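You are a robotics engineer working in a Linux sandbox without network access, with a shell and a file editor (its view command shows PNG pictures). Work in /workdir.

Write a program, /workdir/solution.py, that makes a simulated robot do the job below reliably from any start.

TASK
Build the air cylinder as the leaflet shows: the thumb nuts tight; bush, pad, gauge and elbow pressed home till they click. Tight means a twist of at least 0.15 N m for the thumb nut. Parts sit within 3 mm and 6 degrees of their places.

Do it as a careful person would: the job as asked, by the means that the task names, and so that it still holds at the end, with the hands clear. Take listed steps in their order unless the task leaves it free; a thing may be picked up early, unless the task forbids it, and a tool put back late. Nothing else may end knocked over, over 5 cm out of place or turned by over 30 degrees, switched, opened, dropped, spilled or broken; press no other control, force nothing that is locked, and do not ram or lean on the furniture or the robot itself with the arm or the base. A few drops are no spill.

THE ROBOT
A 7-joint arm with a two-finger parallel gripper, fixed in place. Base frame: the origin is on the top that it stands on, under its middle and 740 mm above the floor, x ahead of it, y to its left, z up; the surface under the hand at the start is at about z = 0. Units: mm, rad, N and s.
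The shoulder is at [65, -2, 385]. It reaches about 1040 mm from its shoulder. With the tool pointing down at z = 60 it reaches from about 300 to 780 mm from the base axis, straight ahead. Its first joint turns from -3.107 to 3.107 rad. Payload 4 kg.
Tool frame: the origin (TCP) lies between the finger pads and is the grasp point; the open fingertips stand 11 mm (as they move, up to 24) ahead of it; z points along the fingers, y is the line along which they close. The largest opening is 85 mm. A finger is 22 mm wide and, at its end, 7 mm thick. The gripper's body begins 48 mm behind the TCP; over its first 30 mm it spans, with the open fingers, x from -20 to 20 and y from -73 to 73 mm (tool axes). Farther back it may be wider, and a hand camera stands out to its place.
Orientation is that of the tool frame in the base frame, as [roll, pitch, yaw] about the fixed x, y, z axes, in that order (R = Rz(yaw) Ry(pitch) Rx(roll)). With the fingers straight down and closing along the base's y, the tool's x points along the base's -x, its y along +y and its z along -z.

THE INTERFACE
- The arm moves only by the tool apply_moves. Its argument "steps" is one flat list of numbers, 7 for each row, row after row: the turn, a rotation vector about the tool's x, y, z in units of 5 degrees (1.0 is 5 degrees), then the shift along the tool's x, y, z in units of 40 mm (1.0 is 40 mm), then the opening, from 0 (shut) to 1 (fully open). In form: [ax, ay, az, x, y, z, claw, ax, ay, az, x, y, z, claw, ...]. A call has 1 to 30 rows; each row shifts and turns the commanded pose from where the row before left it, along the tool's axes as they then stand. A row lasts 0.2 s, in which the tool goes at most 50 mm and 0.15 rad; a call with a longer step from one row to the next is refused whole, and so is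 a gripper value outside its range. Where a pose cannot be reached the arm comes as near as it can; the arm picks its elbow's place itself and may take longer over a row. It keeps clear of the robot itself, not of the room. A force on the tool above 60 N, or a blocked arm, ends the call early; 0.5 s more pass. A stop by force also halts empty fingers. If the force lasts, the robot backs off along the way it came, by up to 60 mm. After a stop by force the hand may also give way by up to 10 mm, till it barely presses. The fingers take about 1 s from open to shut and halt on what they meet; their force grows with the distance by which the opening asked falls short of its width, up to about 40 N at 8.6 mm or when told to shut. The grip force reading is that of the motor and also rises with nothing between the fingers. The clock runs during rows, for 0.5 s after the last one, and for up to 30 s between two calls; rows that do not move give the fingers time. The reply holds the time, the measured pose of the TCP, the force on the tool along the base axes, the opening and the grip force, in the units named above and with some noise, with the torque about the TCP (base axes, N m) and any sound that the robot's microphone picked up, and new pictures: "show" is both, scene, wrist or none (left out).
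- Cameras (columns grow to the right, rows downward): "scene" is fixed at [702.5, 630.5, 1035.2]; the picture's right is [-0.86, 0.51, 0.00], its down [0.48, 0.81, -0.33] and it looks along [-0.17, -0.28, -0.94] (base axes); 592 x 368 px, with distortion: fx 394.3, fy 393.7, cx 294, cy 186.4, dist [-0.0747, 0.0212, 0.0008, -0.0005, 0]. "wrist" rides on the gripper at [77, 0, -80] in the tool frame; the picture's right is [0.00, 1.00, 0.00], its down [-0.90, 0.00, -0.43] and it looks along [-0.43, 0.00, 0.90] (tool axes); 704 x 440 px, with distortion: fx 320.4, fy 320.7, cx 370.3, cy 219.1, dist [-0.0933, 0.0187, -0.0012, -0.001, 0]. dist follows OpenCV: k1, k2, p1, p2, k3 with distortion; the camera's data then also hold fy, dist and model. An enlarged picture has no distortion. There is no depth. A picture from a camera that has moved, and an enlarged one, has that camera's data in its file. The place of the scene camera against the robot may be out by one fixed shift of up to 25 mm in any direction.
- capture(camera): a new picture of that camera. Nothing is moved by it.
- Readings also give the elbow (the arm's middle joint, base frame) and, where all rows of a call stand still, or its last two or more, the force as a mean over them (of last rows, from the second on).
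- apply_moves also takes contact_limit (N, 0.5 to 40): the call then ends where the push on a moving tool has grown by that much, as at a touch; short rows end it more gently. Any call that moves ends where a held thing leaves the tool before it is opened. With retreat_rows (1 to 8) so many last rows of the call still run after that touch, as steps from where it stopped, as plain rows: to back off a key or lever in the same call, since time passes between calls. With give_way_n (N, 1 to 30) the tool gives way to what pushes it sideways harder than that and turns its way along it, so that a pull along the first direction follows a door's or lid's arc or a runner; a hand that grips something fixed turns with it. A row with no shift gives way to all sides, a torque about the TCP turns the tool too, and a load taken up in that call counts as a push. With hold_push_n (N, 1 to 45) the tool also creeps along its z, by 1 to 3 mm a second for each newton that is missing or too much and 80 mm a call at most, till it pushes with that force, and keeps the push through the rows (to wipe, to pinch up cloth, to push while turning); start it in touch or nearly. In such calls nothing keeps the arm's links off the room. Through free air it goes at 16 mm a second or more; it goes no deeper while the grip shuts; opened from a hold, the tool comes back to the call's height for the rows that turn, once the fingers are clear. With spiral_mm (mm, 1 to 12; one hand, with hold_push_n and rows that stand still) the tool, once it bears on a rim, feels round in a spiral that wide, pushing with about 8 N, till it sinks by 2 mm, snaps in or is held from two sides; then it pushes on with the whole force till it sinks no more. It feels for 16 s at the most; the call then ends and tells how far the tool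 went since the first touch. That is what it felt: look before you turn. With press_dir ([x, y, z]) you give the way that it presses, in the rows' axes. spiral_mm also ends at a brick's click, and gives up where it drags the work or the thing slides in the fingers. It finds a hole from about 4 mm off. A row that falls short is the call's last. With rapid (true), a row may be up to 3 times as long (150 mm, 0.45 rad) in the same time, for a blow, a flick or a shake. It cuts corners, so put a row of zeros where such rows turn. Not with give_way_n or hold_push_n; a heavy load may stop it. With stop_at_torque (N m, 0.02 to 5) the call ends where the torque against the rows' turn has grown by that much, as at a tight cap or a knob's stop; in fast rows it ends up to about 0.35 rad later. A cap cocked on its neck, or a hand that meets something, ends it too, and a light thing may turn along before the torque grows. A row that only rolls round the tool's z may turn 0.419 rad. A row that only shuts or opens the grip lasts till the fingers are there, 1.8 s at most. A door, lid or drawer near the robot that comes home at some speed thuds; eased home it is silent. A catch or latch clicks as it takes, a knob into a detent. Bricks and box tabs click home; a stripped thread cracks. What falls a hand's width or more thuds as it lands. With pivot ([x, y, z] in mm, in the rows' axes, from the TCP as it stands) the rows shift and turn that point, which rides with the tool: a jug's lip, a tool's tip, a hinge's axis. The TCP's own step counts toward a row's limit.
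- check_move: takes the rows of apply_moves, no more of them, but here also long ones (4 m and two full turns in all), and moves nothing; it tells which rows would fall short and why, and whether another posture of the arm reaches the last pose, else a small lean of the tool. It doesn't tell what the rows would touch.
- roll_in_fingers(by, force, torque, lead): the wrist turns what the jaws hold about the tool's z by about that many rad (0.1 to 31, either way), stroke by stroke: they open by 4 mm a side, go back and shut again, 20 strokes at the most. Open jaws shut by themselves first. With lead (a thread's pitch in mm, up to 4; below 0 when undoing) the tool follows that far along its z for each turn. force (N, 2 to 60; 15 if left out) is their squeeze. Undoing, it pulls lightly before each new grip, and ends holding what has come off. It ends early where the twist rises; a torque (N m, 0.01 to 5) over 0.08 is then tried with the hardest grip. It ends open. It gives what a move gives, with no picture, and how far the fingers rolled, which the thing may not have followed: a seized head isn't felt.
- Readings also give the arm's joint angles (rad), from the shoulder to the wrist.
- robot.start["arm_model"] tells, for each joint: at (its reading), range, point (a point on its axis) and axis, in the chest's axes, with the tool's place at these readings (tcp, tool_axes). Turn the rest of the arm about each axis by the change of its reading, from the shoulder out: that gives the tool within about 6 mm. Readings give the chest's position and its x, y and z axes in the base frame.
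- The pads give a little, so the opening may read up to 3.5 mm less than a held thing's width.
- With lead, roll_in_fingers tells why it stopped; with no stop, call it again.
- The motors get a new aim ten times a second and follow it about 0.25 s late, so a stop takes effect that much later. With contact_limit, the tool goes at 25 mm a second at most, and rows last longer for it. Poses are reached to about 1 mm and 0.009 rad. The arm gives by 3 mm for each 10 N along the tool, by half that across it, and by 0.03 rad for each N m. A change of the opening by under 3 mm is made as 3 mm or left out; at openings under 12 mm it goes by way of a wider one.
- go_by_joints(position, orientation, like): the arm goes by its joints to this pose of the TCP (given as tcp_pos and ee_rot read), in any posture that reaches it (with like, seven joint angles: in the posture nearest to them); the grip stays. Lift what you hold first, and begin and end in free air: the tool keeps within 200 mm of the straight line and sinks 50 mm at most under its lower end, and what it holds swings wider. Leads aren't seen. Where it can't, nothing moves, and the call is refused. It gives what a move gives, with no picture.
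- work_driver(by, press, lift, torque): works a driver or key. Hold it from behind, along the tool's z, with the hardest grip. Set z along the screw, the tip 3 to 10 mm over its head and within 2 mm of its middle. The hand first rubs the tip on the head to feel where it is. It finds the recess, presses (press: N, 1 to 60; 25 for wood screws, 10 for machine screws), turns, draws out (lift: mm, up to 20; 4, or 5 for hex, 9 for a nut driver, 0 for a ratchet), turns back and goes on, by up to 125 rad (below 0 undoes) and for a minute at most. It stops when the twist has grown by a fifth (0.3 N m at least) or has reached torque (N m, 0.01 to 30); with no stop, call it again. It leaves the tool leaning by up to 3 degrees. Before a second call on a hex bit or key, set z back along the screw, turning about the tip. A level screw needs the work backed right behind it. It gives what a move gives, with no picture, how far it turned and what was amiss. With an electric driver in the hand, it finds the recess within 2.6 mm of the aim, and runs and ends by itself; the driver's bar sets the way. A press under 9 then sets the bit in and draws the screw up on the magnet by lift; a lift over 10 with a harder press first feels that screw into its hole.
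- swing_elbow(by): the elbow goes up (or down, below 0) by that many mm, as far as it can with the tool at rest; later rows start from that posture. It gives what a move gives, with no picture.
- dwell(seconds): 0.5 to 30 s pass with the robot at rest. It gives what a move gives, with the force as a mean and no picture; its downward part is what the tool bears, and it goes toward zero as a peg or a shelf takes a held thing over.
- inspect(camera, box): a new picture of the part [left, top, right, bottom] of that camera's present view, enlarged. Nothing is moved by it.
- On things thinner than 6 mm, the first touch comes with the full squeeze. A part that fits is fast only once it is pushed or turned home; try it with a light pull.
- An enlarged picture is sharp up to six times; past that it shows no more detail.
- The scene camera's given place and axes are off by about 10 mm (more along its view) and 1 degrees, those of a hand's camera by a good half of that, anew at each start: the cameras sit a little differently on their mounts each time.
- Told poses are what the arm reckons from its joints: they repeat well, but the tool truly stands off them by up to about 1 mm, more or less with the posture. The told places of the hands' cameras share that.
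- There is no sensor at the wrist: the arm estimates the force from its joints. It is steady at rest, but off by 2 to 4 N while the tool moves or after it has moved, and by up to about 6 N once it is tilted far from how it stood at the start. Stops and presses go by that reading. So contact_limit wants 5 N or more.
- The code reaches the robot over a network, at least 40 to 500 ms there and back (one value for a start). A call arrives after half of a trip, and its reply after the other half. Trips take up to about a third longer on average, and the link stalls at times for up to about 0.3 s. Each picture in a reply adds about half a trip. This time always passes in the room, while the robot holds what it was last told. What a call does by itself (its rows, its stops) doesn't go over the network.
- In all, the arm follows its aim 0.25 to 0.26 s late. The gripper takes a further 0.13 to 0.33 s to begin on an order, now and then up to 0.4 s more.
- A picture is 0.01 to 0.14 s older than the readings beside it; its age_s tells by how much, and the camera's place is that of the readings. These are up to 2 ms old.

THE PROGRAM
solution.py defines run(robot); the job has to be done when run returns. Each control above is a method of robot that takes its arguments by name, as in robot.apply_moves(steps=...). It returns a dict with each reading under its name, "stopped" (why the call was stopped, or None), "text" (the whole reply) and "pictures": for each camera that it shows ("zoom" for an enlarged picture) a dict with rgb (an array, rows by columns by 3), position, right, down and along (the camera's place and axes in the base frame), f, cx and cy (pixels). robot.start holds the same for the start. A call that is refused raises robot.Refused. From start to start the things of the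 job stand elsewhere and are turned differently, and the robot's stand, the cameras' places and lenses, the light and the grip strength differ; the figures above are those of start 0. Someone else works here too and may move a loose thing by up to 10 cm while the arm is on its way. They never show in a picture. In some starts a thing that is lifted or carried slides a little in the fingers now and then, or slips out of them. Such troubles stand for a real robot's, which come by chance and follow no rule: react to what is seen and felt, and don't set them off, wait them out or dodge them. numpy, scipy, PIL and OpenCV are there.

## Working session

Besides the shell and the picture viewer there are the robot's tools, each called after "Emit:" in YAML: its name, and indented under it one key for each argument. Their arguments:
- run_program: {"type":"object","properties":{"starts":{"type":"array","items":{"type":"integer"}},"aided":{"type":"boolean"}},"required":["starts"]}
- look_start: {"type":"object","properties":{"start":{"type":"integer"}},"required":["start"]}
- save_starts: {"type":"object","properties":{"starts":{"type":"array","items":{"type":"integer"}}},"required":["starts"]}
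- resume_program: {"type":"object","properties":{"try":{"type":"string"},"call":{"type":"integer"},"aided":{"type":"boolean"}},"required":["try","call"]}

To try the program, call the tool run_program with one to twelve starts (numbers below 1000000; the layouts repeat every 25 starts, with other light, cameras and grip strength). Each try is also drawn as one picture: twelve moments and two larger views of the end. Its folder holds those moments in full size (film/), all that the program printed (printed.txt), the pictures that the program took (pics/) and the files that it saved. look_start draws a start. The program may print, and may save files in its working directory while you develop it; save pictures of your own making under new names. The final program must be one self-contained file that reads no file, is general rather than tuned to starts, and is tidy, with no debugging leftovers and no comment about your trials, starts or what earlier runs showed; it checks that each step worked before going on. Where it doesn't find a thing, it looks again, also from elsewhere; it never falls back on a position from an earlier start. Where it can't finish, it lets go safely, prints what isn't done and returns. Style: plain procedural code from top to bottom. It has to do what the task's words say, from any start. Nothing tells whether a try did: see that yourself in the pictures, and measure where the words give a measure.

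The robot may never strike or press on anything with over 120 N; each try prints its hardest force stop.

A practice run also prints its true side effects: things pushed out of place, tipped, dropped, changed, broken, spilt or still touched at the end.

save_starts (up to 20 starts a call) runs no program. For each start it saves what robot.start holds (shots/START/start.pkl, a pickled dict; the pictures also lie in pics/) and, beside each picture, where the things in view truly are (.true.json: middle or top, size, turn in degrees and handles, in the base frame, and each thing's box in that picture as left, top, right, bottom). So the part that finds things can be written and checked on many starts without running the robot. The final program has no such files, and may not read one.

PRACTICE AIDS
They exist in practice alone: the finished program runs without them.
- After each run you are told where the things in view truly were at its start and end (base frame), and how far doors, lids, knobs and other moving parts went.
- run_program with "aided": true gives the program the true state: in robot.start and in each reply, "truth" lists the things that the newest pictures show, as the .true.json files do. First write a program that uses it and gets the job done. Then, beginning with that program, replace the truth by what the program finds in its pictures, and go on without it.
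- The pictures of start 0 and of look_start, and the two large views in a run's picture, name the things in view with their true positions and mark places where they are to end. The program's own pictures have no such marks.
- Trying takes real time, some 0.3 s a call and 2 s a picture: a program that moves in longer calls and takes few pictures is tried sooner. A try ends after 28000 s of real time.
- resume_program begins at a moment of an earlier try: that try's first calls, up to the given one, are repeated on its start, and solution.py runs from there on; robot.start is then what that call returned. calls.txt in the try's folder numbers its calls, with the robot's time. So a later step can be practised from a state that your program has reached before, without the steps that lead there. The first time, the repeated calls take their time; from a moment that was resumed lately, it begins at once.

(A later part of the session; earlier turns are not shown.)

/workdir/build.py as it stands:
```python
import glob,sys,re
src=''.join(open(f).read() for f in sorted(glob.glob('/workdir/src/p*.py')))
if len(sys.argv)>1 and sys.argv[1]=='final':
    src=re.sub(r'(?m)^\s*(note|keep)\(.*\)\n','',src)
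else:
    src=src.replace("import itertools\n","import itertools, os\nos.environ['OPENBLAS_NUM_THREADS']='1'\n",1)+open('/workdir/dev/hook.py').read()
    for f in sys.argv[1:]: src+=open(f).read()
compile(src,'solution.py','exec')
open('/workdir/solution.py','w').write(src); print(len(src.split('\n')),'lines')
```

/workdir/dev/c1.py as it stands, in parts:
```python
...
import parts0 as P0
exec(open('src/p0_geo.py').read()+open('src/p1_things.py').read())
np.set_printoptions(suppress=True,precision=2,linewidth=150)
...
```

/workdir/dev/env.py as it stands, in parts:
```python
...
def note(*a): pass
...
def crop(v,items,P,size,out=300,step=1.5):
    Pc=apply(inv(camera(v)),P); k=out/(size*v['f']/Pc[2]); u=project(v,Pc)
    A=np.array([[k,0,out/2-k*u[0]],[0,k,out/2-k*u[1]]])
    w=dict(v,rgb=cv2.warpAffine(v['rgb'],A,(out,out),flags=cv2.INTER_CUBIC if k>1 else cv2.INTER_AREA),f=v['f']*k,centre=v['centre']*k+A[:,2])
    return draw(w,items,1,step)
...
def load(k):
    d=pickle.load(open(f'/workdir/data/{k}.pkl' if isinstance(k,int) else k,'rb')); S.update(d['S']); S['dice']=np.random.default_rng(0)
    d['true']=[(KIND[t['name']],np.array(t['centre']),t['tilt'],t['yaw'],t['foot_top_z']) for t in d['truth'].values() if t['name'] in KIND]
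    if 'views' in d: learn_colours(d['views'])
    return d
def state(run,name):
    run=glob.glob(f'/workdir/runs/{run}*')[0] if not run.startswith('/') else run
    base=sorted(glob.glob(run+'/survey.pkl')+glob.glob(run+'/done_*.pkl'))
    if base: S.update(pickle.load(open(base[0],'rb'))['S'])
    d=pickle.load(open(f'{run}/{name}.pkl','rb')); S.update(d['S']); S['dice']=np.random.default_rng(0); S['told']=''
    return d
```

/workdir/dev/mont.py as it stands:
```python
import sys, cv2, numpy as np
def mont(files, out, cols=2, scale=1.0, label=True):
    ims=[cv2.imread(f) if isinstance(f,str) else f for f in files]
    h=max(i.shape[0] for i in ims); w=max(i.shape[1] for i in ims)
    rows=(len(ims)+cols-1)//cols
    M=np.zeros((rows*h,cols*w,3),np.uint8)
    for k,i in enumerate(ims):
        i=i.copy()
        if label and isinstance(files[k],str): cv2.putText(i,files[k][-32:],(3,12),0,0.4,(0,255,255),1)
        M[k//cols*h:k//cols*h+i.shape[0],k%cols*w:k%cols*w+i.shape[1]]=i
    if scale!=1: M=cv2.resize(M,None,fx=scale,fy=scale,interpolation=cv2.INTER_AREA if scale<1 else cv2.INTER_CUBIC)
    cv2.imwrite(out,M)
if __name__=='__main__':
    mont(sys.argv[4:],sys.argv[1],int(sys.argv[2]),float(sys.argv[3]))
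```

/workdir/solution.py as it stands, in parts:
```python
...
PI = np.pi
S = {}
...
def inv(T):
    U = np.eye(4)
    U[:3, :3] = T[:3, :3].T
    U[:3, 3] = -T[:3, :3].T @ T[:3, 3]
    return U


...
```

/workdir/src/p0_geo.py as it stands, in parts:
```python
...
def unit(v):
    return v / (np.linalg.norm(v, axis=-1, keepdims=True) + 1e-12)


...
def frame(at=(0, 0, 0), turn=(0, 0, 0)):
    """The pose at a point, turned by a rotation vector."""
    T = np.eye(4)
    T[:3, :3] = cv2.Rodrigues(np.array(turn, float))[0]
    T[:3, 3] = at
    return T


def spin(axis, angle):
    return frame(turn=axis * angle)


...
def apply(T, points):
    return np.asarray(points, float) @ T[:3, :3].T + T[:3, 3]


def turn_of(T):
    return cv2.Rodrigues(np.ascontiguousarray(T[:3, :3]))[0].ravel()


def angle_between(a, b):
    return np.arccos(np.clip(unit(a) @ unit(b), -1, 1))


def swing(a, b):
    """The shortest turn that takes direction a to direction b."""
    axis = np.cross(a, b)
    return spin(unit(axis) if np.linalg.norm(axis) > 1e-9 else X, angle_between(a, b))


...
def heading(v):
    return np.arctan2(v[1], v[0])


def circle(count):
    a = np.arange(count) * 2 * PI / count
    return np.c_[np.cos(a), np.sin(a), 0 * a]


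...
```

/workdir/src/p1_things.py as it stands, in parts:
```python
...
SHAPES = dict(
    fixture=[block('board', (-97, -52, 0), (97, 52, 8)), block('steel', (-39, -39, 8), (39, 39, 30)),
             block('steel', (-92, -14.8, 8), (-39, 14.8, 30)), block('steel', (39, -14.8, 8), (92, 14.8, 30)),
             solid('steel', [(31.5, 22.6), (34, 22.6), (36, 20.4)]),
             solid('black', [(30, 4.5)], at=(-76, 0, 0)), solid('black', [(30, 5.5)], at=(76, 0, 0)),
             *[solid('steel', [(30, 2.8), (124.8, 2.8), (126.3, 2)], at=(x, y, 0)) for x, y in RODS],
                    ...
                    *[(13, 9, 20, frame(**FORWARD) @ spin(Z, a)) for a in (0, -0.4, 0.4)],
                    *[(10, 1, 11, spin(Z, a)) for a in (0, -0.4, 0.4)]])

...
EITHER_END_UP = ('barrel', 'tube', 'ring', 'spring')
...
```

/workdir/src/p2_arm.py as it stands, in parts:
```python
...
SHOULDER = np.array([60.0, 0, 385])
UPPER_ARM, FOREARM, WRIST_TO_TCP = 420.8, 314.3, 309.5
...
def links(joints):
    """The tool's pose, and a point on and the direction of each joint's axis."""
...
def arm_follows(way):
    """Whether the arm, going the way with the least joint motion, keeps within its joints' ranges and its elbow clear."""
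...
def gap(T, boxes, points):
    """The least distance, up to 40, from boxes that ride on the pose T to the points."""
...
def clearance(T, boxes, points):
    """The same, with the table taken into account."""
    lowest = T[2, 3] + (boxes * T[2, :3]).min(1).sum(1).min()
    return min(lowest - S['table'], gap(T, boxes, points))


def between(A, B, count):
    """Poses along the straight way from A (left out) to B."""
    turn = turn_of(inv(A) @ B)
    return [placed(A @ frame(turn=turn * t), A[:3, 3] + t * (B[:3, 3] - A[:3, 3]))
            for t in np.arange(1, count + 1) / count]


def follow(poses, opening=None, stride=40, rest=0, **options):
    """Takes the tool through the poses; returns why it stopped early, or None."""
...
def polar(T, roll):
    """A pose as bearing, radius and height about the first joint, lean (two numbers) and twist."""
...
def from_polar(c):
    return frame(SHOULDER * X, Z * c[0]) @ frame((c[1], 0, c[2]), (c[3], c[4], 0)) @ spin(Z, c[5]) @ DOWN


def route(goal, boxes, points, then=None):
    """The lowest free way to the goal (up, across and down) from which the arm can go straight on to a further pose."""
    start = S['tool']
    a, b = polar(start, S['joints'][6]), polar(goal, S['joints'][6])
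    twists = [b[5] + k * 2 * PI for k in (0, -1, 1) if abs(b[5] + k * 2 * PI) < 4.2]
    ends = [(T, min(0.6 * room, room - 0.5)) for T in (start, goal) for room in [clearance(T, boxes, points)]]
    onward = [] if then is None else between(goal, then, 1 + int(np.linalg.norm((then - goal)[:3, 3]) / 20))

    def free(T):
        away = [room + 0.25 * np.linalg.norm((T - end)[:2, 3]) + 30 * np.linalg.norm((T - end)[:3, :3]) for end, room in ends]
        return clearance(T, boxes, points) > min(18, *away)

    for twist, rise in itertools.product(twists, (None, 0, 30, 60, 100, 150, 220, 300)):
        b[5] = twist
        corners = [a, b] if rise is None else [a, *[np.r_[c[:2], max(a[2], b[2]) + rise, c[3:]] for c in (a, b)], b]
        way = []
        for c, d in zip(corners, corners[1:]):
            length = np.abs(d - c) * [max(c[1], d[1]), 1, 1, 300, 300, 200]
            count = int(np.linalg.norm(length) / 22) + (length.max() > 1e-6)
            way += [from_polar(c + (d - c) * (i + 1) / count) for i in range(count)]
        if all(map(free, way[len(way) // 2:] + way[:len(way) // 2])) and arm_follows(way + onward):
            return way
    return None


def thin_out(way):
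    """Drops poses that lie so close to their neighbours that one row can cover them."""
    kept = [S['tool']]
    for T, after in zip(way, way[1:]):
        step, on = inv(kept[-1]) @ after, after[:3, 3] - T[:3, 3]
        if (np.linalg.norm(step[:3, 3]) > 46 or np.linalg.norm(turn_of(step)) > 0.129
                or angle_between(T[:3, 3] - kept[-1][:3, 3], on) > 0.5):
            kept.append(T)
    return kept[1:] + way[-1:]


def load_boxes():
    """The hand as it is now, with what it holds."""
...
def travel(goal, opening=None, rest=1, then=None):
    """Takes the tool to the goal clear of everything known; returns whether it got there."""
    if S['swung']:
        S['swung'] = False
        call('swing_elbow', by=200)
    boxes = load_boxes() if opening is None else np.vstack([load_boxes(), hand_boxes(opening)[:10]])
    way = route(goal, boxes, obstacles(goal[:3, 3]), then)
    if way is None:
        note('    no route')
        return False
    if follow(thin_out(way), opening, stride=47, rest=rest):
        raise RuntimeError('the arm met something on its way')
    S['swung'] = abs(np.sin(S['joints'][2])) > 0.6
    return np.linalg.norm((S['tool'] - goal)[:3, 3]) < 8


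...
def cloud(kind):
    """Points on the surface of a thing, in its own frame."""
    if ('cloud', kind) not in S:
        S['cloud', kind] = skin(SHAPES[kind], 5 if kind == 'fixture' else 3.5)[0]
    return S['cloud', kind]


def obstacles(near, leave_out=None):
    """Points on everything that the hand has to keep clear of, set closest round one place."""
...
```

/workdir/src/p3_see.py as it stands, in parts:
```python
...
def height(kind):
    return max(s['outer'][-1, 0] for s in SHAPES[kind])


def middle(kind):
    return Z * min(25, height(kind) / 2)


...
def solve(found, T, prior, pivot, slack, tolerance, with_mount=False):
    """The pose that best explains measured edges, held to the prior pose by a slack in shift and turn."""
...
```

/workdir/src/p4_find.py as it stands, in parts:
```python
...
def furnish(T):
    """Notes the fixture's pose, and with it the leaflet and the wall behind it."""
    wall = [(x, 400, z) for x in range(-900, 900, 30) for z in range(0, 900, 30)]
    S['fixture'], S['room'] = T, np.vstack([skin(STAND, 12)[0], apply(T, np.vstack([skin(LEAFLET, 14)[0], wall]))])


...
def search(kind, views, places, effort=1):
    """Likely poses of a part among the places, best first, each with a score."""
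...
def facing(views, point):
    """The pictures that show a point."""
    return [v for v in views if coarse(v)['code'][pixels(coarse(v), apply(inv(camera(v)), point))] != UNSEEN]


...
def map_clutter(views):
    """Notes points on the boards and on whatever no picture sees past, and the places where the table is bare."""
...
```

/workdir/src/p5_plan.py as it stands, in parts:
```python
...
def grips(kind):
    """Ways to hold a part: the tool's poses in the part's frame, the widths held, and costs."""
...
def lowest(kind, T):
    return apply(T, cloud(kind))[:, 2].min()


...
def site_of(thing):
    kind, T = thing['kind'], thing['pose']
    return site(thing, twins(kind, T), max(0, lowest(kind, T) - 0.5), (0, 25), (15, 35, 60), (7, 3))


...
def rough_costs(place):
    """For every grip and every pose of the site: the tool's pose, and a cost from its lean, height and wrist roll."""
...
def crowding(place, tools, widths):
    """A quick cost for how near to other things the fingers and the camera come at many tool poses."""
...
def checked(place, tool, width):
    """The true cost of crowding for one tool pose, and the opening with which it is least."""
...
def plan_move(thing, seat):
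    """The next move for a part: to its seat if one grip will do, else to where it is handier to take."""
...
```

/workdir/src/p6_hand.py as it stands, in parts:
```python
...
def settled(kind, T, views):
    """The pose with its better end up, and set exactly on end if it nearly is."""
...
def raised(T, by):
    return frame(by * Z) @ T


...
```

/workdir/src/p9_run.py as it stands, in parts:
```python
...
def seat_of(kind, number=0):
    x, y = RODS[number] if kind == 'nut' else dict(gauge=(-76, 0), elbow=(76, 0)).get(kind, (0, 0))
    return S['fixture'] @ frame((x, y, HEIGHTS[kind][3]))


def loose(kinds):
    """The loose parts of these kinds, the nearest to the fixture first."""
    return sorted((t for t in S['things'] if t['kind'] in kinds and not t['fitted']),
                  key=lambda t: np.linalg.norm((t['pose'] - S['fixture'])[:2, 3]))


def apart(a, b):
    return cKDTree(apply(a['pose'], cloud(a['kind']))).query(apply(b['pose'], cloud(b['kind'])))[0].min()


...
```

```bash
cd /workdir; cat dev/env.py; ls runs/025_start9 | tr '\n' ' '; echo; tail -32 runs/025_start9/log.txt | cut -c1-220; cat dev/h2.py; nproc; free -g
```

```text
import sys,pickle,glob,json,time,os
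sys.path.insert(0,'/workdir/dev')
for _f in sorted(glob.glob('/workdir/src/p*.py')): exec(compile(open(_f).read(),_f,'exec'))
from mont import mont
np.set_printoptions(suppress=True,precision=2,linewidth=170)
def note(*a): pass
S['dice']=np.random.default_rng(0)
def draw(v,items,k=1,step=1.5,img=None):
    im=cv2.resize(v['rgb'][...,::-1].copy(),None,fx=k,fy=k,interpolation=cv2.INTER_CUBIC) if img is None else img
    for shape,T,*col in items:
        C=inv(camera(v))@T
        P,_=outline(shape,inv(C)[:3,3],step)
        for u in (project(v,apply(C,P))+.5)*k-.5:
            if abs(u).max()<4000: cv2.circle(im,(int(u[0]*16),int(u[1]*16)),9,col[0] if col else (255,0,255),-1,cv2.LINE_AA,4)
    return im
def crop(v,items,P,size,out=300,step=1.5):
    Pc=apply(inv(camera(v)),P); k=out/(size*v['f']/Pc[2]); u=project(v,Pc)
    A=np.array([[k,0,out/2-k*u[0]],[0,k,out/2-k*u[1]]])
    w=dict(v,rgb=cv2.warpAffine(v['rgb'],A,(out,out),flags=cv2.INTER_CUBIC if k>1 else cv2.INTER_AREA),f=v['f']*k,centre=v['centre']*k+A[:,2])
    return draw(w,items,1,step)
KIND={'clear barrel':'barrel','piston':'piston','stop tube':'tube','bumper ring':'ring','return spring':'spring','front cap':'cap','thumb nut':'nut','guide bush':'bush','rod pad':'pad','small gauge':'gauge','port elbow':'elbow'}
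def load(k):
    d=pickle.load(open(f'/workdir/data/{k}.pkl' if isinstance(k,int) else k,'rb')); S.update(d['S']); S['dice']=np.random.default_rng(0)
    d['true']=[(KIND[t['name']],np.array(t['centre']),t['tilt'],t['yaw'],t['foot_top_z']) for t in d['truth'].values() if t['name'] in KIND]
    if 'views' in d: learn_colours(d['views'])
    return d
def state(run,name):
    run=glob.glob(f'/workdir/runs/{run}*')[0] if not run.startswith('/') else run
    base=sorted(glob.glob(run+'/survey.pkl')+glob.glob(run+'/done_*.pkl'))
    if base: S.update(pickle.load(open(base[0],'rb'))['S'])
    d=pickle.load(open(f'{run}/{name}.pkl','rb')); S.update(d['S']); S['dice']=np.random.default_rng(0); S['told']=''
    return d
calls.txt check_barrel78.pkl check_bush365.pkl check_cap201.pkl check_nut231.pkl check_nut261.pkl check_nut311.pkl check_nut342.pkl check_pad392.pkl check_piston104.pkl check_ring152.pkl check_spring177.pkl check_tube128.pkl done_barrel78.pkl done_bush365.pkl done_cap201.pkl done_nut231.pkl done_nut261.pkl done_nut311.pkl done_nut342.pkl done_pad392.pkl done_piston104.pkl done_ring152.pkl done_spring177.pkl done_tube128.pkl film film.png in_barrel71.pkl in_bush357.pkl in_cap194.pkl in_nut218.pkl in_nut250.pkl in_nut298.pkl in_nut329.pkl in_pad384.pkl in_piston97.pkl in_ring145.pkl in_spring170.pkl in_tube121.pkl load119.pkl load143.pkl load167.pkl load190.pkl load192.pkl load216.pkl load246.pkl load274.pkl load294.pkl load325.pkl load355.pkl load380.pkl load65.pkl load69.pkl load90.pkl load93.pkl locate108.pkl locate132.pkl locate156.pkl locate181.pkl locate205.pkl locate235.pkl locate265.pkl locate285.pkl locate315.pkl locate346.pkl locate369.pkl locate396.pkl locate56.pkl locate82.pkl log.txt pics printed.txt solution.py survey.pkl 
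[371 1424s] pick pad agree 0.61 merit 0.76 shift [ 0.2  0.4 -0.1] open 46
[374 1430s] gripped 31.90 of 32 off [ 0.8  0.  -1.2] 28.70
[380 1439s] load pad 0.78 0.80 shift [0.4 0.2 1.2] turn [-0.   0.2 -0. ] w 31.90
[380 1439s] drift [-0.1 -0.   0.3] 0.68
[383 1444s] lined [-0.3  0.1 -0.2] F [-1.3 -1.2  1.8]
[384 1446s] lowered to 163.62 of 158 off [ 1.4 -1. ] F [ 0.2 -0.9  1.1]
[385 1450s] pressed 151.82 tcp_pos: [566.0, -173.2, 186.5] mean force: [-6.99, 0.01, 26.23] torque: [0.18, 0.14, -0.08] grip_width: 31.6 finger_force: 29.2 heard: snap
[392 1461s] check pad 2 1.68 [-0.2 -0.8  0.3] [-0.2 -0.  -2.5]
[396 1472s] locate gauge 104.00 [1.88, 1.87]
[396 1472s]   at [ 687.3 -171.7    0.3] tilt 0.35 low 0.26 moved [ 0.6 -0.1  1. ]
[396 1472s] plan seat 1.52 [15, 15]
[399 1483s] pick gauge agree 0.87 merit 0.76 shift [ 0.   0.8 -0.5] open 50
[402 1489s] gripped 35.30 of 36 off [ 0.4  0.3 -0.1] 28.70
[403 1491s]     no route
[403 1491s]     no route
[403 1491s]     no route
[403 1491s]     no route
[403 1491s]     no route
[403 1491s] Traceback (most recent call last):
  File "solution.py", line 1581, in run
    _run(robot)
    ~~~~^^^^^^^
  File "solution.py", line 1539, in run
    fit_part(kind)
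    ~~~~~~~~^^^^^^
  File "solution.py", line 1516, in fit_part
    base = insert(thing, move['leave'])
  File "solution.py", line 1420, in insert
    raise RuntimeError('there is no way to the cylinder')
RuntimeError: there is no way to the cylinder

[403 1491s] end real 1652.18 cpu 69.94
exec(open('/workdir/dev/env.py').read())
cv2.setNumThreads(1)
GT,_=pickle.load(open('data/gt.pkl','rb'))
for k in map(int,sys.argv[1:]):
    d=load(k); furnish(S['fixture']); S['table']=0; S['held']=None
    S['things']=[dict(kind='fixture',pose=S['fixture'],fitted=True)]+[dict(kind=o[0],pose=o[1],fitted=False) for o in GT[k]]
    for t in S['things'][1:]:
        T=t['pose']; kind=t['kind']
        if kind in EITHER_END_UP and T[2,2]<0: T=T@frame(Z*height(kind),X*PI)
        if abs(T[2,2])>np.cos(.16) and kind not in('barrel',):
            c=apply(T,middle(kind)); T=swing(T[:3,2],Z*np.sign(T[2,2]))@T; T[:3,3]+=c-apply(T,middle(kind))
        l=lowest(kind,T); T[2,3]+=(9 if l>4.5 else 0)-l; t['pose']=T
    map_clutter(d['views']); out=[]; t0=time.time(); rods=list(RODS)
    for kind in ORDER:
        th=next(t for t in S['things'] if t['kind']==kind and not t['fitted'])
        xy=rods.pop(0) if kind=='nut' else dict(gauge=(-76,0),elbow=(76,0)).get(kind,(0,0))
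        seat=S['fixture']@frame((*xy,HEIGHTS[kind][3])); steps=[]
        for i in range(5):
            move=plan_move(th,seat)
            if not move: steps.append('FAIL'+str(apply(inv(S['fixture']),th['pose'][:3,3]).astype(int))+f"r{np.linalg.norm(th['pose'][:2,3]):.0f}"); break
            a,b,c=move['take'],move['leave'],move['cost']; final=move['to']=='seat'; th['left']=move['to']
            la,lb=[int(round(np.degrees(angle_between(x['tool'][:3,2],-Z)))) for x in (a,b)]
            steps.append(f"{la}>{lb}{'B%d'%round(np.degrees(angle_between(b['pose'][:3,2],Z))) if move['to']=='bench' else ''}{'P%d'%round(np.degrees(turn_of(inv(seat)@b['pose'])[2])) if move['to']=='port' else ''}:{c:.1f}")
            if final: break
            T=b['pose'].copy(); T[2,3]-=lowest(kind,T)*(move['to']!='port'); th['pose']=T
        if len(steps)>2 or 'FAIL' in steps[-1] or c>4.2 or kind=='elbow': out.append(kind+' '+' '.join(steps))
        th.update(pose=seat,fitted=True)
    print(k,f'{time.time()-t0:.0f}s',' | '.join(out),flush=True)
2
               total        used        free      shared  buff/cache   available
Mem:               3           0           3           0           0           3
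Swap:              0           0           0
```

```bash
cd /workdir; cat > dev/k1.py <<'E'
exec(open('/workdir/dev/env.py').read())
state('025_start9','done_pad392'); d=state('025_start9','locate396')
S['swung']=False
th=next(t for t in S['things'] if t['kind']=='gauge'); th['pose']=settled('gauge',max(d['found'],key=lambda f:f[0])[1],d['views'])
seat=seat_of('gauge'); mv=plan_move(th,seat); print(mv['to'],mv['cost'])
th['grip']=inv(mv['take']['tool'])@mv['take']['pose']; S['held']=th; S['width']=35.3
pose=raised(mv['leave']['pose'],-19); print(inv(S['fixture'])@mv['leave']['tool'])
boxes=load_boxes(); pts=obstacles(pose[:3,3])
for z in range(19,260,10):
    T=raised(pose,z)@inv(th['grip']); print(z,[round(float(gap(T,b[None],pts)),1) for b in boxes])
E
python3 dev/k1.py
```

```text
seat 1.5182630782315707
[[ -0.84   0.5    0.22 -78.57]
 [  0.48   0.87  -0.13   1.49]
 [ -0.26   0.    -0.97  60.28]
 [  0.     0.     0.     1.  ]]
19 [7.7, 5.4, 15.6, 13.2, 17.6, 40.0, 11.8, 39.4, 5.2, 33.3, 8.1, 21.7, 26.2, 40.0, 40.0, 40.0, -11.6]
29 [16.6, 15.2, 21.0, 22.5, 13.6, 40.0, 9.2, 37.1, 4.9, 33.2, 9.6, 31.1, 28.4, 40.0, 40.0, 40.0, -3.7]
39 [20.9, 25.2, 20.5, 32.3, 11.3, 39.9, 7.6, 36.3, 6.7, 33.5, 8.6, 39.6, 28.4, 40.0, 40.0, 40.0, 5.5]
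49 [18.6, 35.1, 18.2, 40.0, 11.3, 39.9, 7.5, 36.3, 5.3, 36.2, 10.6, 40.0, 31.4, 40.0, 40.0, 40.0, 15.5]
59 [16.4, 36.9, 16.0, 40.0, 10.7, 40.0, 8.3, 37.5, 6.3, 36.5, 17.9, 40.0, 36.1, 40.0, 40.0, 40.0, 13.7]
69 [14.2, 34.6, 13.8, 40.0, 9.5, 39.6, 7.8, 39.0, 13.9, 38.9, 26.9, 40.0, 40.0, 40.0, 40.0, 40.0, 11.4]
79 [12.0, 33.0, 12.8, 39.9, 10.3, 40.0, 11.2, 40.0, 23.3, 40.0, 36.5, 40.0, 40.0, 40.0, 40.0, 40.0, 9.3]
89 [12.0, 33.0, 12.8, 39.8, 16.7, 40.0, 19.3, 40.0, 33.0, 40.0, 40.0, 40.0, 40.0, 40.0, 40.0, 40.0, 6.9]
99 [13.6, 32.5, 12.6, 38.2, 25.5, 40.0, 28.7, 40.0, 40.0, 40.0, 40.0, 40.0, 40.0, 40.0, 40.0, 40.0, 5.6]
109 [15.9, 31.9, 12.7, 38.2, 34.9, 40.0, 38.3, 40.0, 40.0, 40.0, 40.0, 40.0, 40.0, 40.0, 40.0, 40.0, 5.7]
119 [16.8, 32.6, 16.0, 39.9, 40.0, 40.0, 40.0, 40.0, 40.0, 40.0, 40.0, 40.0, 40.0, 40.0, 40.0, 40.0, 12.2]
129 [21.6, 35.5, 23.3, 40.0, 40.0, 40.0, 40.0, 40.0, 40.0, 40.0, 40.0, 40.0, 40.0, 40.0, 40.0, 40.0, 18.8]
139 [29.2, 40.0, 32.0, 40.0, 40.0, 40.0, 40.0, 40.0, 40.0, 40.0, 40.0, 40.0, 40.0, 40.0, 40.0, 40.0, 21.2]
149 [37.8, 40.0, 40.0, 40.0, 40.0, 40.0, 40.0, 40.0, 40.0, 40.0, 40.0, 40.0, 40.0, 40.0, 40.0, 40.0, 26.9]
159 [38.6, 40.0, 40.0, 40.0, 40.0, 40.0, 40.0, 40.0, 40.0, 40.0, 40.0, 40.0, 40.0, 40.0, 40.0, 40.0, 30.4]
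169 [40.0, 40.0, 40.0, 40.0, 40.0, 40.0, 40.0, 40.0, 40.0, 40.0, 40.0, 40.0, 40.0, 40.0, 40.0, 40.0, 29.9]
179 [40.0, 40.0, 40.0, 40.0, 40.0, 40.0, 40.0, 40.0, 40.0, 40.0, 40.0, 40.0, 40.0, 40.0, 40.0, 40.0, 31.9]
189 [40.0, 40.0, 40.0, 40.0, 40.0, 40.0, 40.0, 40.0, 40.0, 40.0, 40.0, 40.0, 40.0, 40.0, 40.0, 40.0, 36.1]
199 [40.0, 40.0, 40.0, 40.0, 40.0, 40.0, 40.0, 40.0, 40.0, 40.0, 40.0, 40.0, 40.0, 40.0, 40.0, 40.0, 40.0]
209 [40.0, 40.0, 40.0, 40.0, 40.0, 40.0, 40.0, 40.0, 40.0, 40.0, 40.0, 40.0, 40.0, 40.0, 40.0, 40.0, 40.0]
219 [40.0, 40.0, 40.0, 40.0, 40.0, 40.0, 40.0, 40.0, 40.0, 40.0, 40.0, 40.0, 40.0, 40.0, 40.0, 40.0, 40.0]
229 [40.0, 40.0, 40.0, 40.0, 40.0, 40.0, 40.0, 40.0, 40.0, 40.0, 40.0, 40.0, 40.0, 40.0, 40.0, 40.0, 40.0]
239 [40.0, 40.0, 40.0, 40.0, 40.0, 40.0, 40.0, 40.0, 40.0, 40.0, 40.0, 40.0, 40.0, 40.0, 40.0, 40.0, 40.0]
249 [40.0, 40.0, 40.0, 40.0, 40.0, 40.0, 40.0, 40.0, 40.0, 40.0, 40.0, 40.0, 40.0, 40.0, 40.0, 40.0, 40.0]
259 [40.0, 40.0, 40.0, 40.0, 40.0, 40.0, 40.0, 40.0, 40.0, 40.0, 40.0, 40.0, 40.0, 40.0, 40.0, 40.0, 40.0]
```

```bash
cd /workdir; cat > dev/k2.py <<'E'
exec(open('/workdir/dev/env.py').read())
cv2.setNumThreads(1)
GT,_=pickle.load(open('data/gt.pkl','rb'))
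def setup(k):
    d=load(k); furnish(S['fixture']); S['table']=0; S['held']=None
    S['things']=[dict(kind='fixture',pose=S['fixture'],fitted=True)]+[dict(kind=o[0],pose=o[1],fitted=False) for o in GT[k]]
    for t in S['things'][1:]:
        T=t['pose']; kind=t['kind']
        if kind in EITHER_END_UP and T[2,2]<0: T=T@frame(Z*height(kind),X*PI)
        if abs(T[2,2])>np.cos(.16) and kind not in('barrel',):
            c=apply(T,middle(kind)); T=swing(T[:3,2],Z*np.sign(T[2,2]))@T; T[:3,3]+=c-apply(T,middle(kind))
        l=lowest(kind,T); T[2,3]+=(9 if l>4.5 else 0)-l; t['pose']=T
    map_clutter(d['views']); return d
if __name__=='__main__':
  for k,kind in ((18,'elbow'),(21,'nut')):
    d=setup(k)
    th=max(loose([kind]),key=lambda t:np.linalg.norm(t['pose'][:2,3]))
    print(k,kind,'\n',th['pose'],'\nin fixture',apply(inv(S['fixture']),th['pose'][:3,3]),'fix yaw',np.degrees(heading(S['fixture'][:3,0])),'base in fix',apply(inv(S['fixture']),(0,0,0)))
    print('near',[(t['kind'],round(apart(th,t))) for t in S['things'] if t is not th and apart(th,t)<120])
    pl=site_of(th); tools,c=rough_costs(pl); f=np.isfinite(c); print('rough',f.sum())
    holds,widths,own=grips(kind)
    cr=crowding(pl,tools[f],widths[f.nonzero()[0]]); print('crowd',np.isfinite(cr).sum())
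    T=tools[f][np.isfinite(cr)]; W=widths[f.nonzero()[0]][np.isfinite(cr)]
    ok=[(checked(pl,t,w),np.degrees(angle_between(t[:3,2],-Z)).round(),w) for t,w in list(zip(T,W))[::max(1,len(T)//60)]]
    print(sum(np.isfinite(o[0][0]) for o in ok),len(ok),[o for o in ok if np.isfinite(o[0][0])][:5])
    vs=facing(d['views'],th['pose'][:3,3])
    ims=[crop(v,[(SHAPES[kind],th['pose'])],th['pose'][:3,3],260,400) for v in vs[:2]]
    cv2.imwrite(f'/tmp/f{k}.png',np.hstack(ims))
  cv2.imwrite('/tmp/f.png',np.vstack([cv2.resize(cv2.imread(f'/tmp/f{k}.png'),(800,400)) for k in (18,21)]))
E
python3 dev/k2.py
```

```text
18 elbow 
 [[  0.04  -0.48   0.88 848.02]
 [ -0.13  -0.87  -0.47 401.84]
 [  0.99  -0.09  -0.1   11.28]
 [  0.     0.     0.     1.  ]] 
in fixture [277.65 174.11  11.72] fix yaw 0.02256326365310312 base in fix [-570.52 -227.4     0.44]
near []
rough 0
crowd 0
0 0 []
21 nut 
 [[   1.     -0.01    0.    941.36]
 [   0.01    1.      0.   -178.54]
 [  -0.     -0.      1.      0.  ]
 [   0.      0.      0.      1.  ]] 
in fixture [271.69 262.04   0.24] fix yaw -45.0095441763126 base in fix [-520.1  -277.49    0.24]
near []
rough 576
crowd 0
0 0 []
```

View /tmp/f.png

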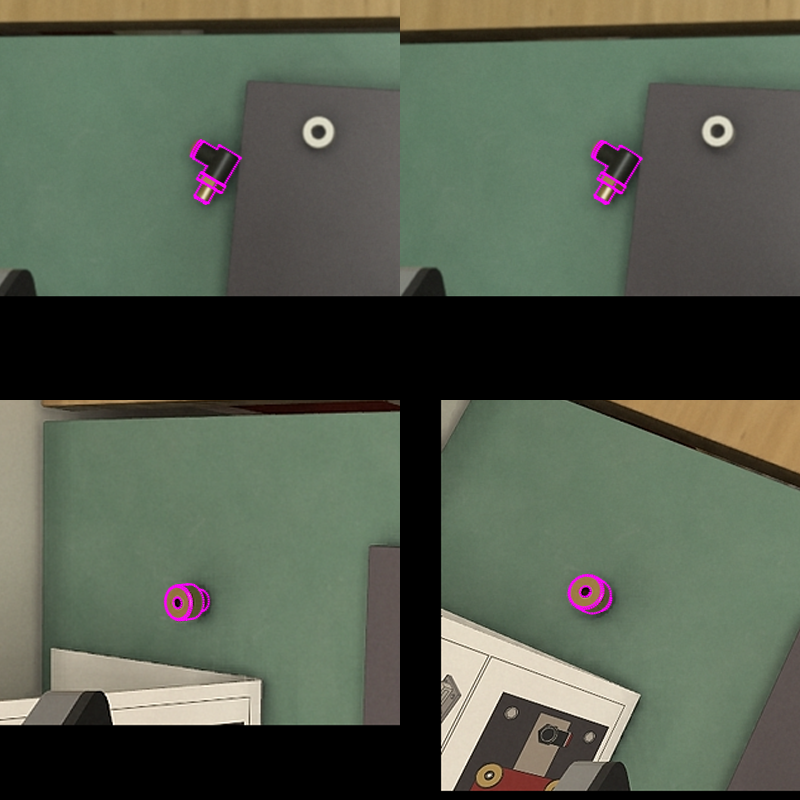

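```bash
cd /workdir; cat > dev/k3.py <<'E'
__name__='x'; exec(open('/workdir/dev/k2.py').read())
d=setup(21); th=max(loose(['nut']),key=lambda t:np.linalg.norm(t['pose'][:2,3]))
C=apply(inv(S['fixture']),S['clutter']); 
im=np.zeros((720,1080,3),np.uint8)
for p in C[np.argsort(C[:,2])]: cv2.rectangle(im,(int(p[0]+540-2),int(340-p[1]-2)),(int(p[0]+540+2),int(340-p[1]+2)),(80,80,80) if p[2]<10 else (0,int(255-p[2]*.8),255),-1)
for t in S['things']:
    for p in apply(inv(S['fixture'])@t['pose'],cloud(t['kind'])): cv2.circle(im,(int(p[0]+540),int(340-p[1])),1,(255,100,0),-1)
cv2.imwrite('/tmp/f.png',cv2.resize(im,None,fx=.7,fy=.7))
pl=site_of(th); tools,c=rough_costs(pl); f=np.isfinite(c); holds,widths,own=grips('nut')
T=tools[f]; print(np.unique(np.degrees(np.arccos(-T[:,2,2])).round()), np.unique(np.degrees(heading((T[:,:3,2]@S['fixture'][:3,:3]).T)).round()), np.unique(np.sign(T[:,2,0])))
E
python3 dev/k3.py
```

```text
[45. 60.] [-0. 15. 45. 60.] [-1.  1.]
```

View /tmp/f.png

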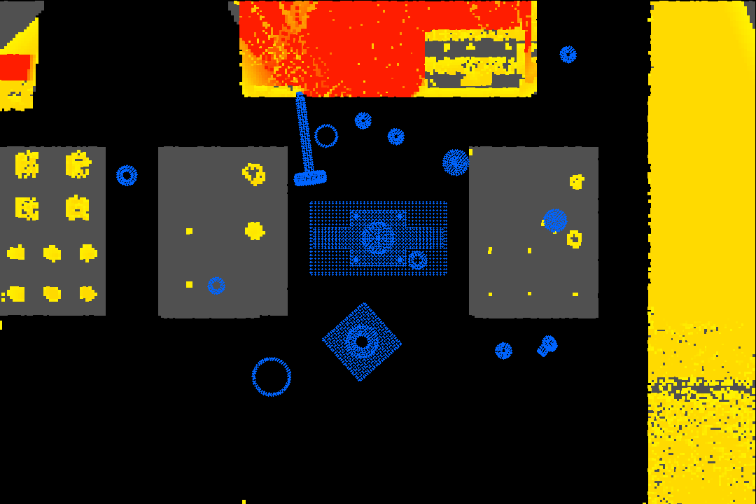

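```bash
cd /workdir; python3 - <<'E'
s=open('src/p2_arm.py').read()
a=s.index('def route('); b=s.index('def thin_out(')
new='''def way_out(T, length, boxes, points):
    """The roomiest straight way of a length from a cramped pose, that pose included."""
    directions = [Z, -T[:3, 2], *[unit(Z + slope * out) for slope in (0.4, 1.2) for out in circle(8)]]
    ways = [between(T, frame(length * d) @ T, length // 10) for d in directions] if length else [[]]
    rooms = [np.array([clearance(U, boxes, points) for U in way]) for way in ways]
    least = min(2, clearance(T, boxes, points) - 0.5)
    merits = [room.clip(None, 20).sum() if (room > least).all() else -np.inf for room in rooms]
    return [T] + (ways[np.argmax(merits)] if max(merits) > -np.inf else [])


def route(first, last, boxes, points, onward):
    """The lowest free way (up, across and down) that joins two ways, such that the arm can go on through further poses."""
    start, goal = first[-1], last[0]
    a, b = polar(start, S['joints'][6]), polar(goal, S['joints'][6])
    twists = [b[5] + k * 2 * PI for k in (0, -1, 1) if abs(b[5] + k * 2 * PI) < 4.2]
    ends = [(T, min(0.6 * room, room - 0.5)) for T in (start, goal) for room in [clearance(T, boxes, points)]]

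    def free(T):
        away = [room + 0.25 * np.linalg.norm((T - end)[:2, 3]) + 30 * np.linalg.norm((T - end)[:3, :3]) for end, room in ends]
        return clearance(T, boxes, points) > min(18, *away)

    for twist, rise in itertools.product(twists, (None, 0, 30, 60, 100, 150, 220, 300)):
        b[5] = twist
        corners = [a, b] if rise is None else [a, *[np.r_[c[:2], max(a[2], b[2]) + rise, c[3:]] for c in (a, b)], b]
        way = []
        for c, d in zip(corners, corners[1:]):
            length = np.abs(d - c) * [max(c[1], d[1]), 1, 1, 300, 300, 200]
            count = int(np.linalg.norm(length) / 22) + (length.max() > 1e-6)
            way += [from_polar(c + (d - c) * (i + 1) / count) for i in range(count)]
        whole = first[1:] + way + last[1:]
        if all(map(free, way[len(way) // 2:] + way[:len(way) // 2])) and arm_follows(whole + onward):
            return whole
    return None


'''
s=s[:a]+new+s[b:]
old=s[s.index("    way = route(goal, boxes, obstacles"):s.index("    if follow(thin_out(way)")]
s=s.replace(old,'''    points = obstacles(goal[:3, 3])
    onward = [] if then is None else between(goal, then, 1 + int(np.linalg.norm((then - goal)[:3, 3]) / 20))
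    for lead in (0, 60, 140) if clearance(S['tool'], boxes, points) < 25 or then is not None else (0,):
        way = route(way_out(S['tool'], lead, boxes, points), way_out(goal, lead, boxes, points)[::-1], boxes, points, onward)
        if way is not None:
            break
    else:
        note('    no route')
        return False
''')
open('src/p2_arm.py','w').write(s)
E
cat >> dev/env.py <<'E'
def ik_to(goal):
    j=S['joints'].copy()
    for g in between(S['tool'],goal,60):
        for _ in range(3):
            T,points,axes=links(j); J=np.c_[np.cross(axes,T[:3,3]-points),axes].T
            j=j+J.T@np.linalg.solve(J@J.T+1e-6*np.eye(6),np.r_[(g-T)[:3,3],turn_of(g@inv(T))])
    S['joints'],S['tool']=j,goal
E
cat > dev/k1.py <<'E'
exec(open('/workdir/dev/env.py').read())
state('025_start9','done_pad392'); d=state('025_start9','locate396')
S['swung']=False
th=next(t for t in S['things'] if t['kind']=='gauge'); th['pose']=settled('gauge',max(d['found'],key=lambda f:f[0])[1],d['views'])
seat=seat_of('gauge'); mv=plan_move(th,seat); print(mv['to'],mv['cost'])
th['grip']=inv(mv['take']['tool'])@mv['take']['pose']; S['held']=th; S['width']=35.3
ik_to(raised(mv['take']['tool'],26)@frame(-30*Z)); print(S['joints'], apply(inv(S['fixture']),th['pose'][:3,3]))
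pose=raised(mv['leave']['pose'],-19); goal=raised(pose,44)@inv(th['grip'])
boxes=load_boxes(); pts=obstacles(pose[:3,3])
print([round(float(clearance(raised(S['tool'],z),boxes,pts)),1) for z in range(0,200,10)])
for lead in (0,60,140):
    t=time.time(); w=route(way_out(S['tool'],lead,boxes,pts),way_out(goal,lead,boxes,pts)[::-1],boxes,pts,[]); print(lead,w and len(w),time.time()-t)
E
python3 dev/k1.py
```

```text
seat 1.5182630782315707
[-0.33  1.37  0.14  0.44 -0.3   1.54 -0.63] [88.42 88.14  0.43]
[31.2, 33.2, 37.8, 40.0, 40.0, 40.0, 40.0, 40.0, 40.0, 40.0, 40.0, 40.0, 40.0, 40.0, 40.0, 40.0, 40.0, 40.0, 40.0, 40.0]
0 None 0.5190412998199463
60 48 0.8345656394958496
140 None 1.637850284576416
```

```bash
cd /workdir; python3 - <<'E'
s=open('src/p2_arm.py').read()
old=s[s.index("    for twist, rise in itertools.product(twists, (None"):s.index("        way = []\n        for c, d in zip(corners")]
s=s.replace(old,'''    low, high = sorted((a[2], b[2]))
    tops = [low, *[top for top in (low + 60, low + 120, low + 180) if top < high - 20], *high + np.array([0, 30, 60, 100, 150, 220, 300])]
    for outward, twist, top in itertools.product((False, True), twists, tops):
        b[5] = twist
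        over = [np.r_[c[:2], max(c[2], top), (0, min(c[4], -0.3)) if outward else c[3:5], c[5]] for c in (a, b)]
        corners = [a, *over, b]
''')
open('src/p2_arm.py','w').write(s)
s=open('src/p1_things.py').read()
s=s.replace("*[(10, 1, 11, spin(Z, a)) for a in (0, -0.4, 0.4)]])","*[(10, 1, 11, spin(Z, a)) for a in (0, -0.4, 0.4)],\n                    *[(37, -4, 4, frame((0, 0, 18.5), Z * a) @ spin(X, PI / 2)) for a in (0, PI / 2)]])")
open('src/p1_things.py','w').write(s)
E
python3 dev/k1.py; (python3 dev/h2.py 3 18 & python3 dev/h2.py 5 13; wait)
```

```text
seat 1.5182630782315707
[-0.33  1.37  0.14  0.44 -0.3   1.54 -0.63] [88.42 88.14  0.43]
[31.2, 33.2, 37.8, 40.0, 40.0, 40.0, 40.0, 40.0, 40.0, 40.0, 40.0, 40.0, 40.0, 40.0, 40.0, 40.0, 40.0, 40.0, 40.0, 40.0]
0 None 0.7301874160766602
60 48 0.7982702255249023
140 None 2.0364036560058594
5 37s nut FAIL[-55  28   9]r557 | nut 2>0B90:1.6 30>60B0:3.3 0>0:2.0 | elbow 15>15B180:3.0 30>56B94:4.6 34>60P105:9.4 60>34B94:4.3 34>60P105:9.4
3 42s bush 45>45B90:3.1 45>45B0:3.1 0>0:1.8 | elbow 30>30B180:3.4 30>56B94:4.6 34>60P105:9.4 60>34B94:4.2 34>60P105:9.4
13 4s elbow FAIL[-70 -17  19]r475
18 5s elbow FAIL[277 174  11]r938
```

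```bash
cd /workdir; cat >> dev/k1.py <<'E'
import inspect
def dbg(way):
    joints, now, (low, high) = S['joints'], S['joints'], np.transpose(S['arm']['range'])
    for n,goal in enumerate(way):
        for _ in range(2):
            T, points, axes = links(joints)
            J = np.c_[np.cross(axes, T[:3, 3] - points), axes].T
            step = J.T @ np.linalg.solve(J @ J.T + 1e-6 * np.eye(6), np.r_[(goal - T)[:3, 3], turn_of(goal @ inv(T))])
            joints = joints + step
        why=[(joints < low + 0.05).any() or (joints > high - 0.05).any(), abs(step).max() > 0.05, abs(joints[2]) > max(1.3, abs(now[2]) + 0.1), joints[5] * np.sign(now[5]) < min(0.2, abs(now[5]) - 0.05), min(((S['room'] - p) ** 2).sum(1).min() for p in (points[3], (points[3] + points[5]) / 2)) < 85 ** 2]
        if any(why): print('  fail',n,len(way),np.array(why).astype(int),joints,goal[:3,3]); return False
    return True
arm_follows=dbg
print(polar(S['tool'],S['joints'][6]),polar(goal,S['joints'][6]))
route([S['tool']],[goal],boxes,pts,[])
E
python3 dev/k1.py | tail -32 | cut -c1-150
```

```text
seat 1.5182630782315707
[-0.33  1.37  0.14  0.44 -0.3   1.54 -0.63] [88.42 88.14  0.43]
[31.2, 33.2, 37.8, 40.0, 40.0, 40.0, 40.0, 40.0, 40.0, 40.0, 40.0, 40.0, 40.0, 40.0, 40.0, 40.0, 40.0, 40.0, 40.0, 40.0]
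0 None 0.7836627960205078
60 48 0.8599998950958252
140 None 1.99442720413208
[ -0.28 658.03  96.52   0.18   0.19  -0.77] [ -0.25 462.43  85.11  -0.23  -0.13   2.08]
  fail 6 44 [1 1 0 0 0] [-0.36  1.33  0.13  0.05 -0.31  1.97 -0.74] [ 692.64 -181.04  246.52]
  fail 7 51 [0 1 0 0 0] [-0.28  0.77  0.2   1.33 -0.25  1.28 -0.49] [ 692.64 -181.04  256.52]
  fail 6 58 [1 1 0 0 0] [-0.36  1.33  0.13  0.05 -0.31  1.97 -0.74] [ 692.64 -181.04  246.52]
  fail 6 49 [1 1 0 0 0] [-0.36  1.33  0.13  0.05 -0.31  1.97 -0.74] [ 692.64 -181.04  246.52]
  fail 7 56 [0 1 0 0 0] [-0.28  0.77  0.2   1.33 -0.25  1.28 -0.49] [ 692.64 -181.04  256.52]
  fail 6 63 [1 1 0 0 0] [-0.36  1.33  0.13  0.05 -0.31  1.97 -0.74] [ 692.64 -181.04  246.52]
```

```bash
cd /workdir; python3 - <<'E'
s=open('src/p2_arm.py').read()
old=s[s.index("    for outward, twist, top in"):s.index("        way = []\n        for c, d in zip(corners")]
s=s.replace(old,'''    for twist, top in itertools.product(twists, tops):
        b[5] = twist
        corners = [a, lifted(a, top), lifted(b, top), b]
''')
s=s.replace('''def way_out(''','''def lifted(c, top):
    """A polar pose raised to a height, and leant outward as far as the arm's reach then needs."""
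    over = np.r_[c[:2], max(c[2], top), c[3:]]
    while top > c[2] and over[4] > -1.2 and np.linalg.norm(apply(from_polar(over), -WRIST_TO_TCP * Z) - SHOULDER) > 712:
        over[4] -= 0.05
    return over


def way_out(''')
open('src/p2_arm.py','w').write(s)
E
python3 dev/k1.py | tail -32 | cut -c1-150
```

```text
seat 1.5182630782315707
[-0.33  1.37  0.14  0.44 -0.3   1.54 -0.63] [88.42 88.14  0.43]
[31.2, 33.2, 37.8, 40.0, 40.0, 40.0, 40.0, 40.0, 40.0, 40.0, 40.0, 40.0, 40.0, 40.0, 40.0, 40.0, 40.0, 40.0, 40.0, 40.0]
0 44 0.14564943313598633
60 49 0.8087706565856934
140 None 1.6562409400939941
[ -0.28 658.03  96.52   0.18   0.19  -0.77] [ -0.25 462.43  85.11  -0.23  -0.13   2.08]
```

```bash
cd /workdir; python3 build.py; cat > dev/sum.py <<'E'
import sys,glob,re
for d in sorted(glob.glob(f'/workdir/runs/{sys.argv[1]}*'),key=lambda d:int(d.split('start')[1])):
    L=open(d+'/log.txt').read().split('\n')
    checks=[re.search(r'check (\w+) \d ([\d.-]+)',l) for l in L]; checks=[c for c in checks if c]
    bad=[l[:110] for l in L if re.search('TROUBLE|Error|no way',l)]
    print(d.split('/')[-1],'checks',len(checks),'last',checks and checks[-1].group(1),'picks',sum(' pick ' in l for l in L),'noroute',sum('no route' in l for l in L),L[-2][:60] if len(L)>1 else '')
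    for b in bad[:int(sys.argv[2]) if len(sys.argv)>2 else 4]: print('    ',b)
E
```

```text
1799 lines
```

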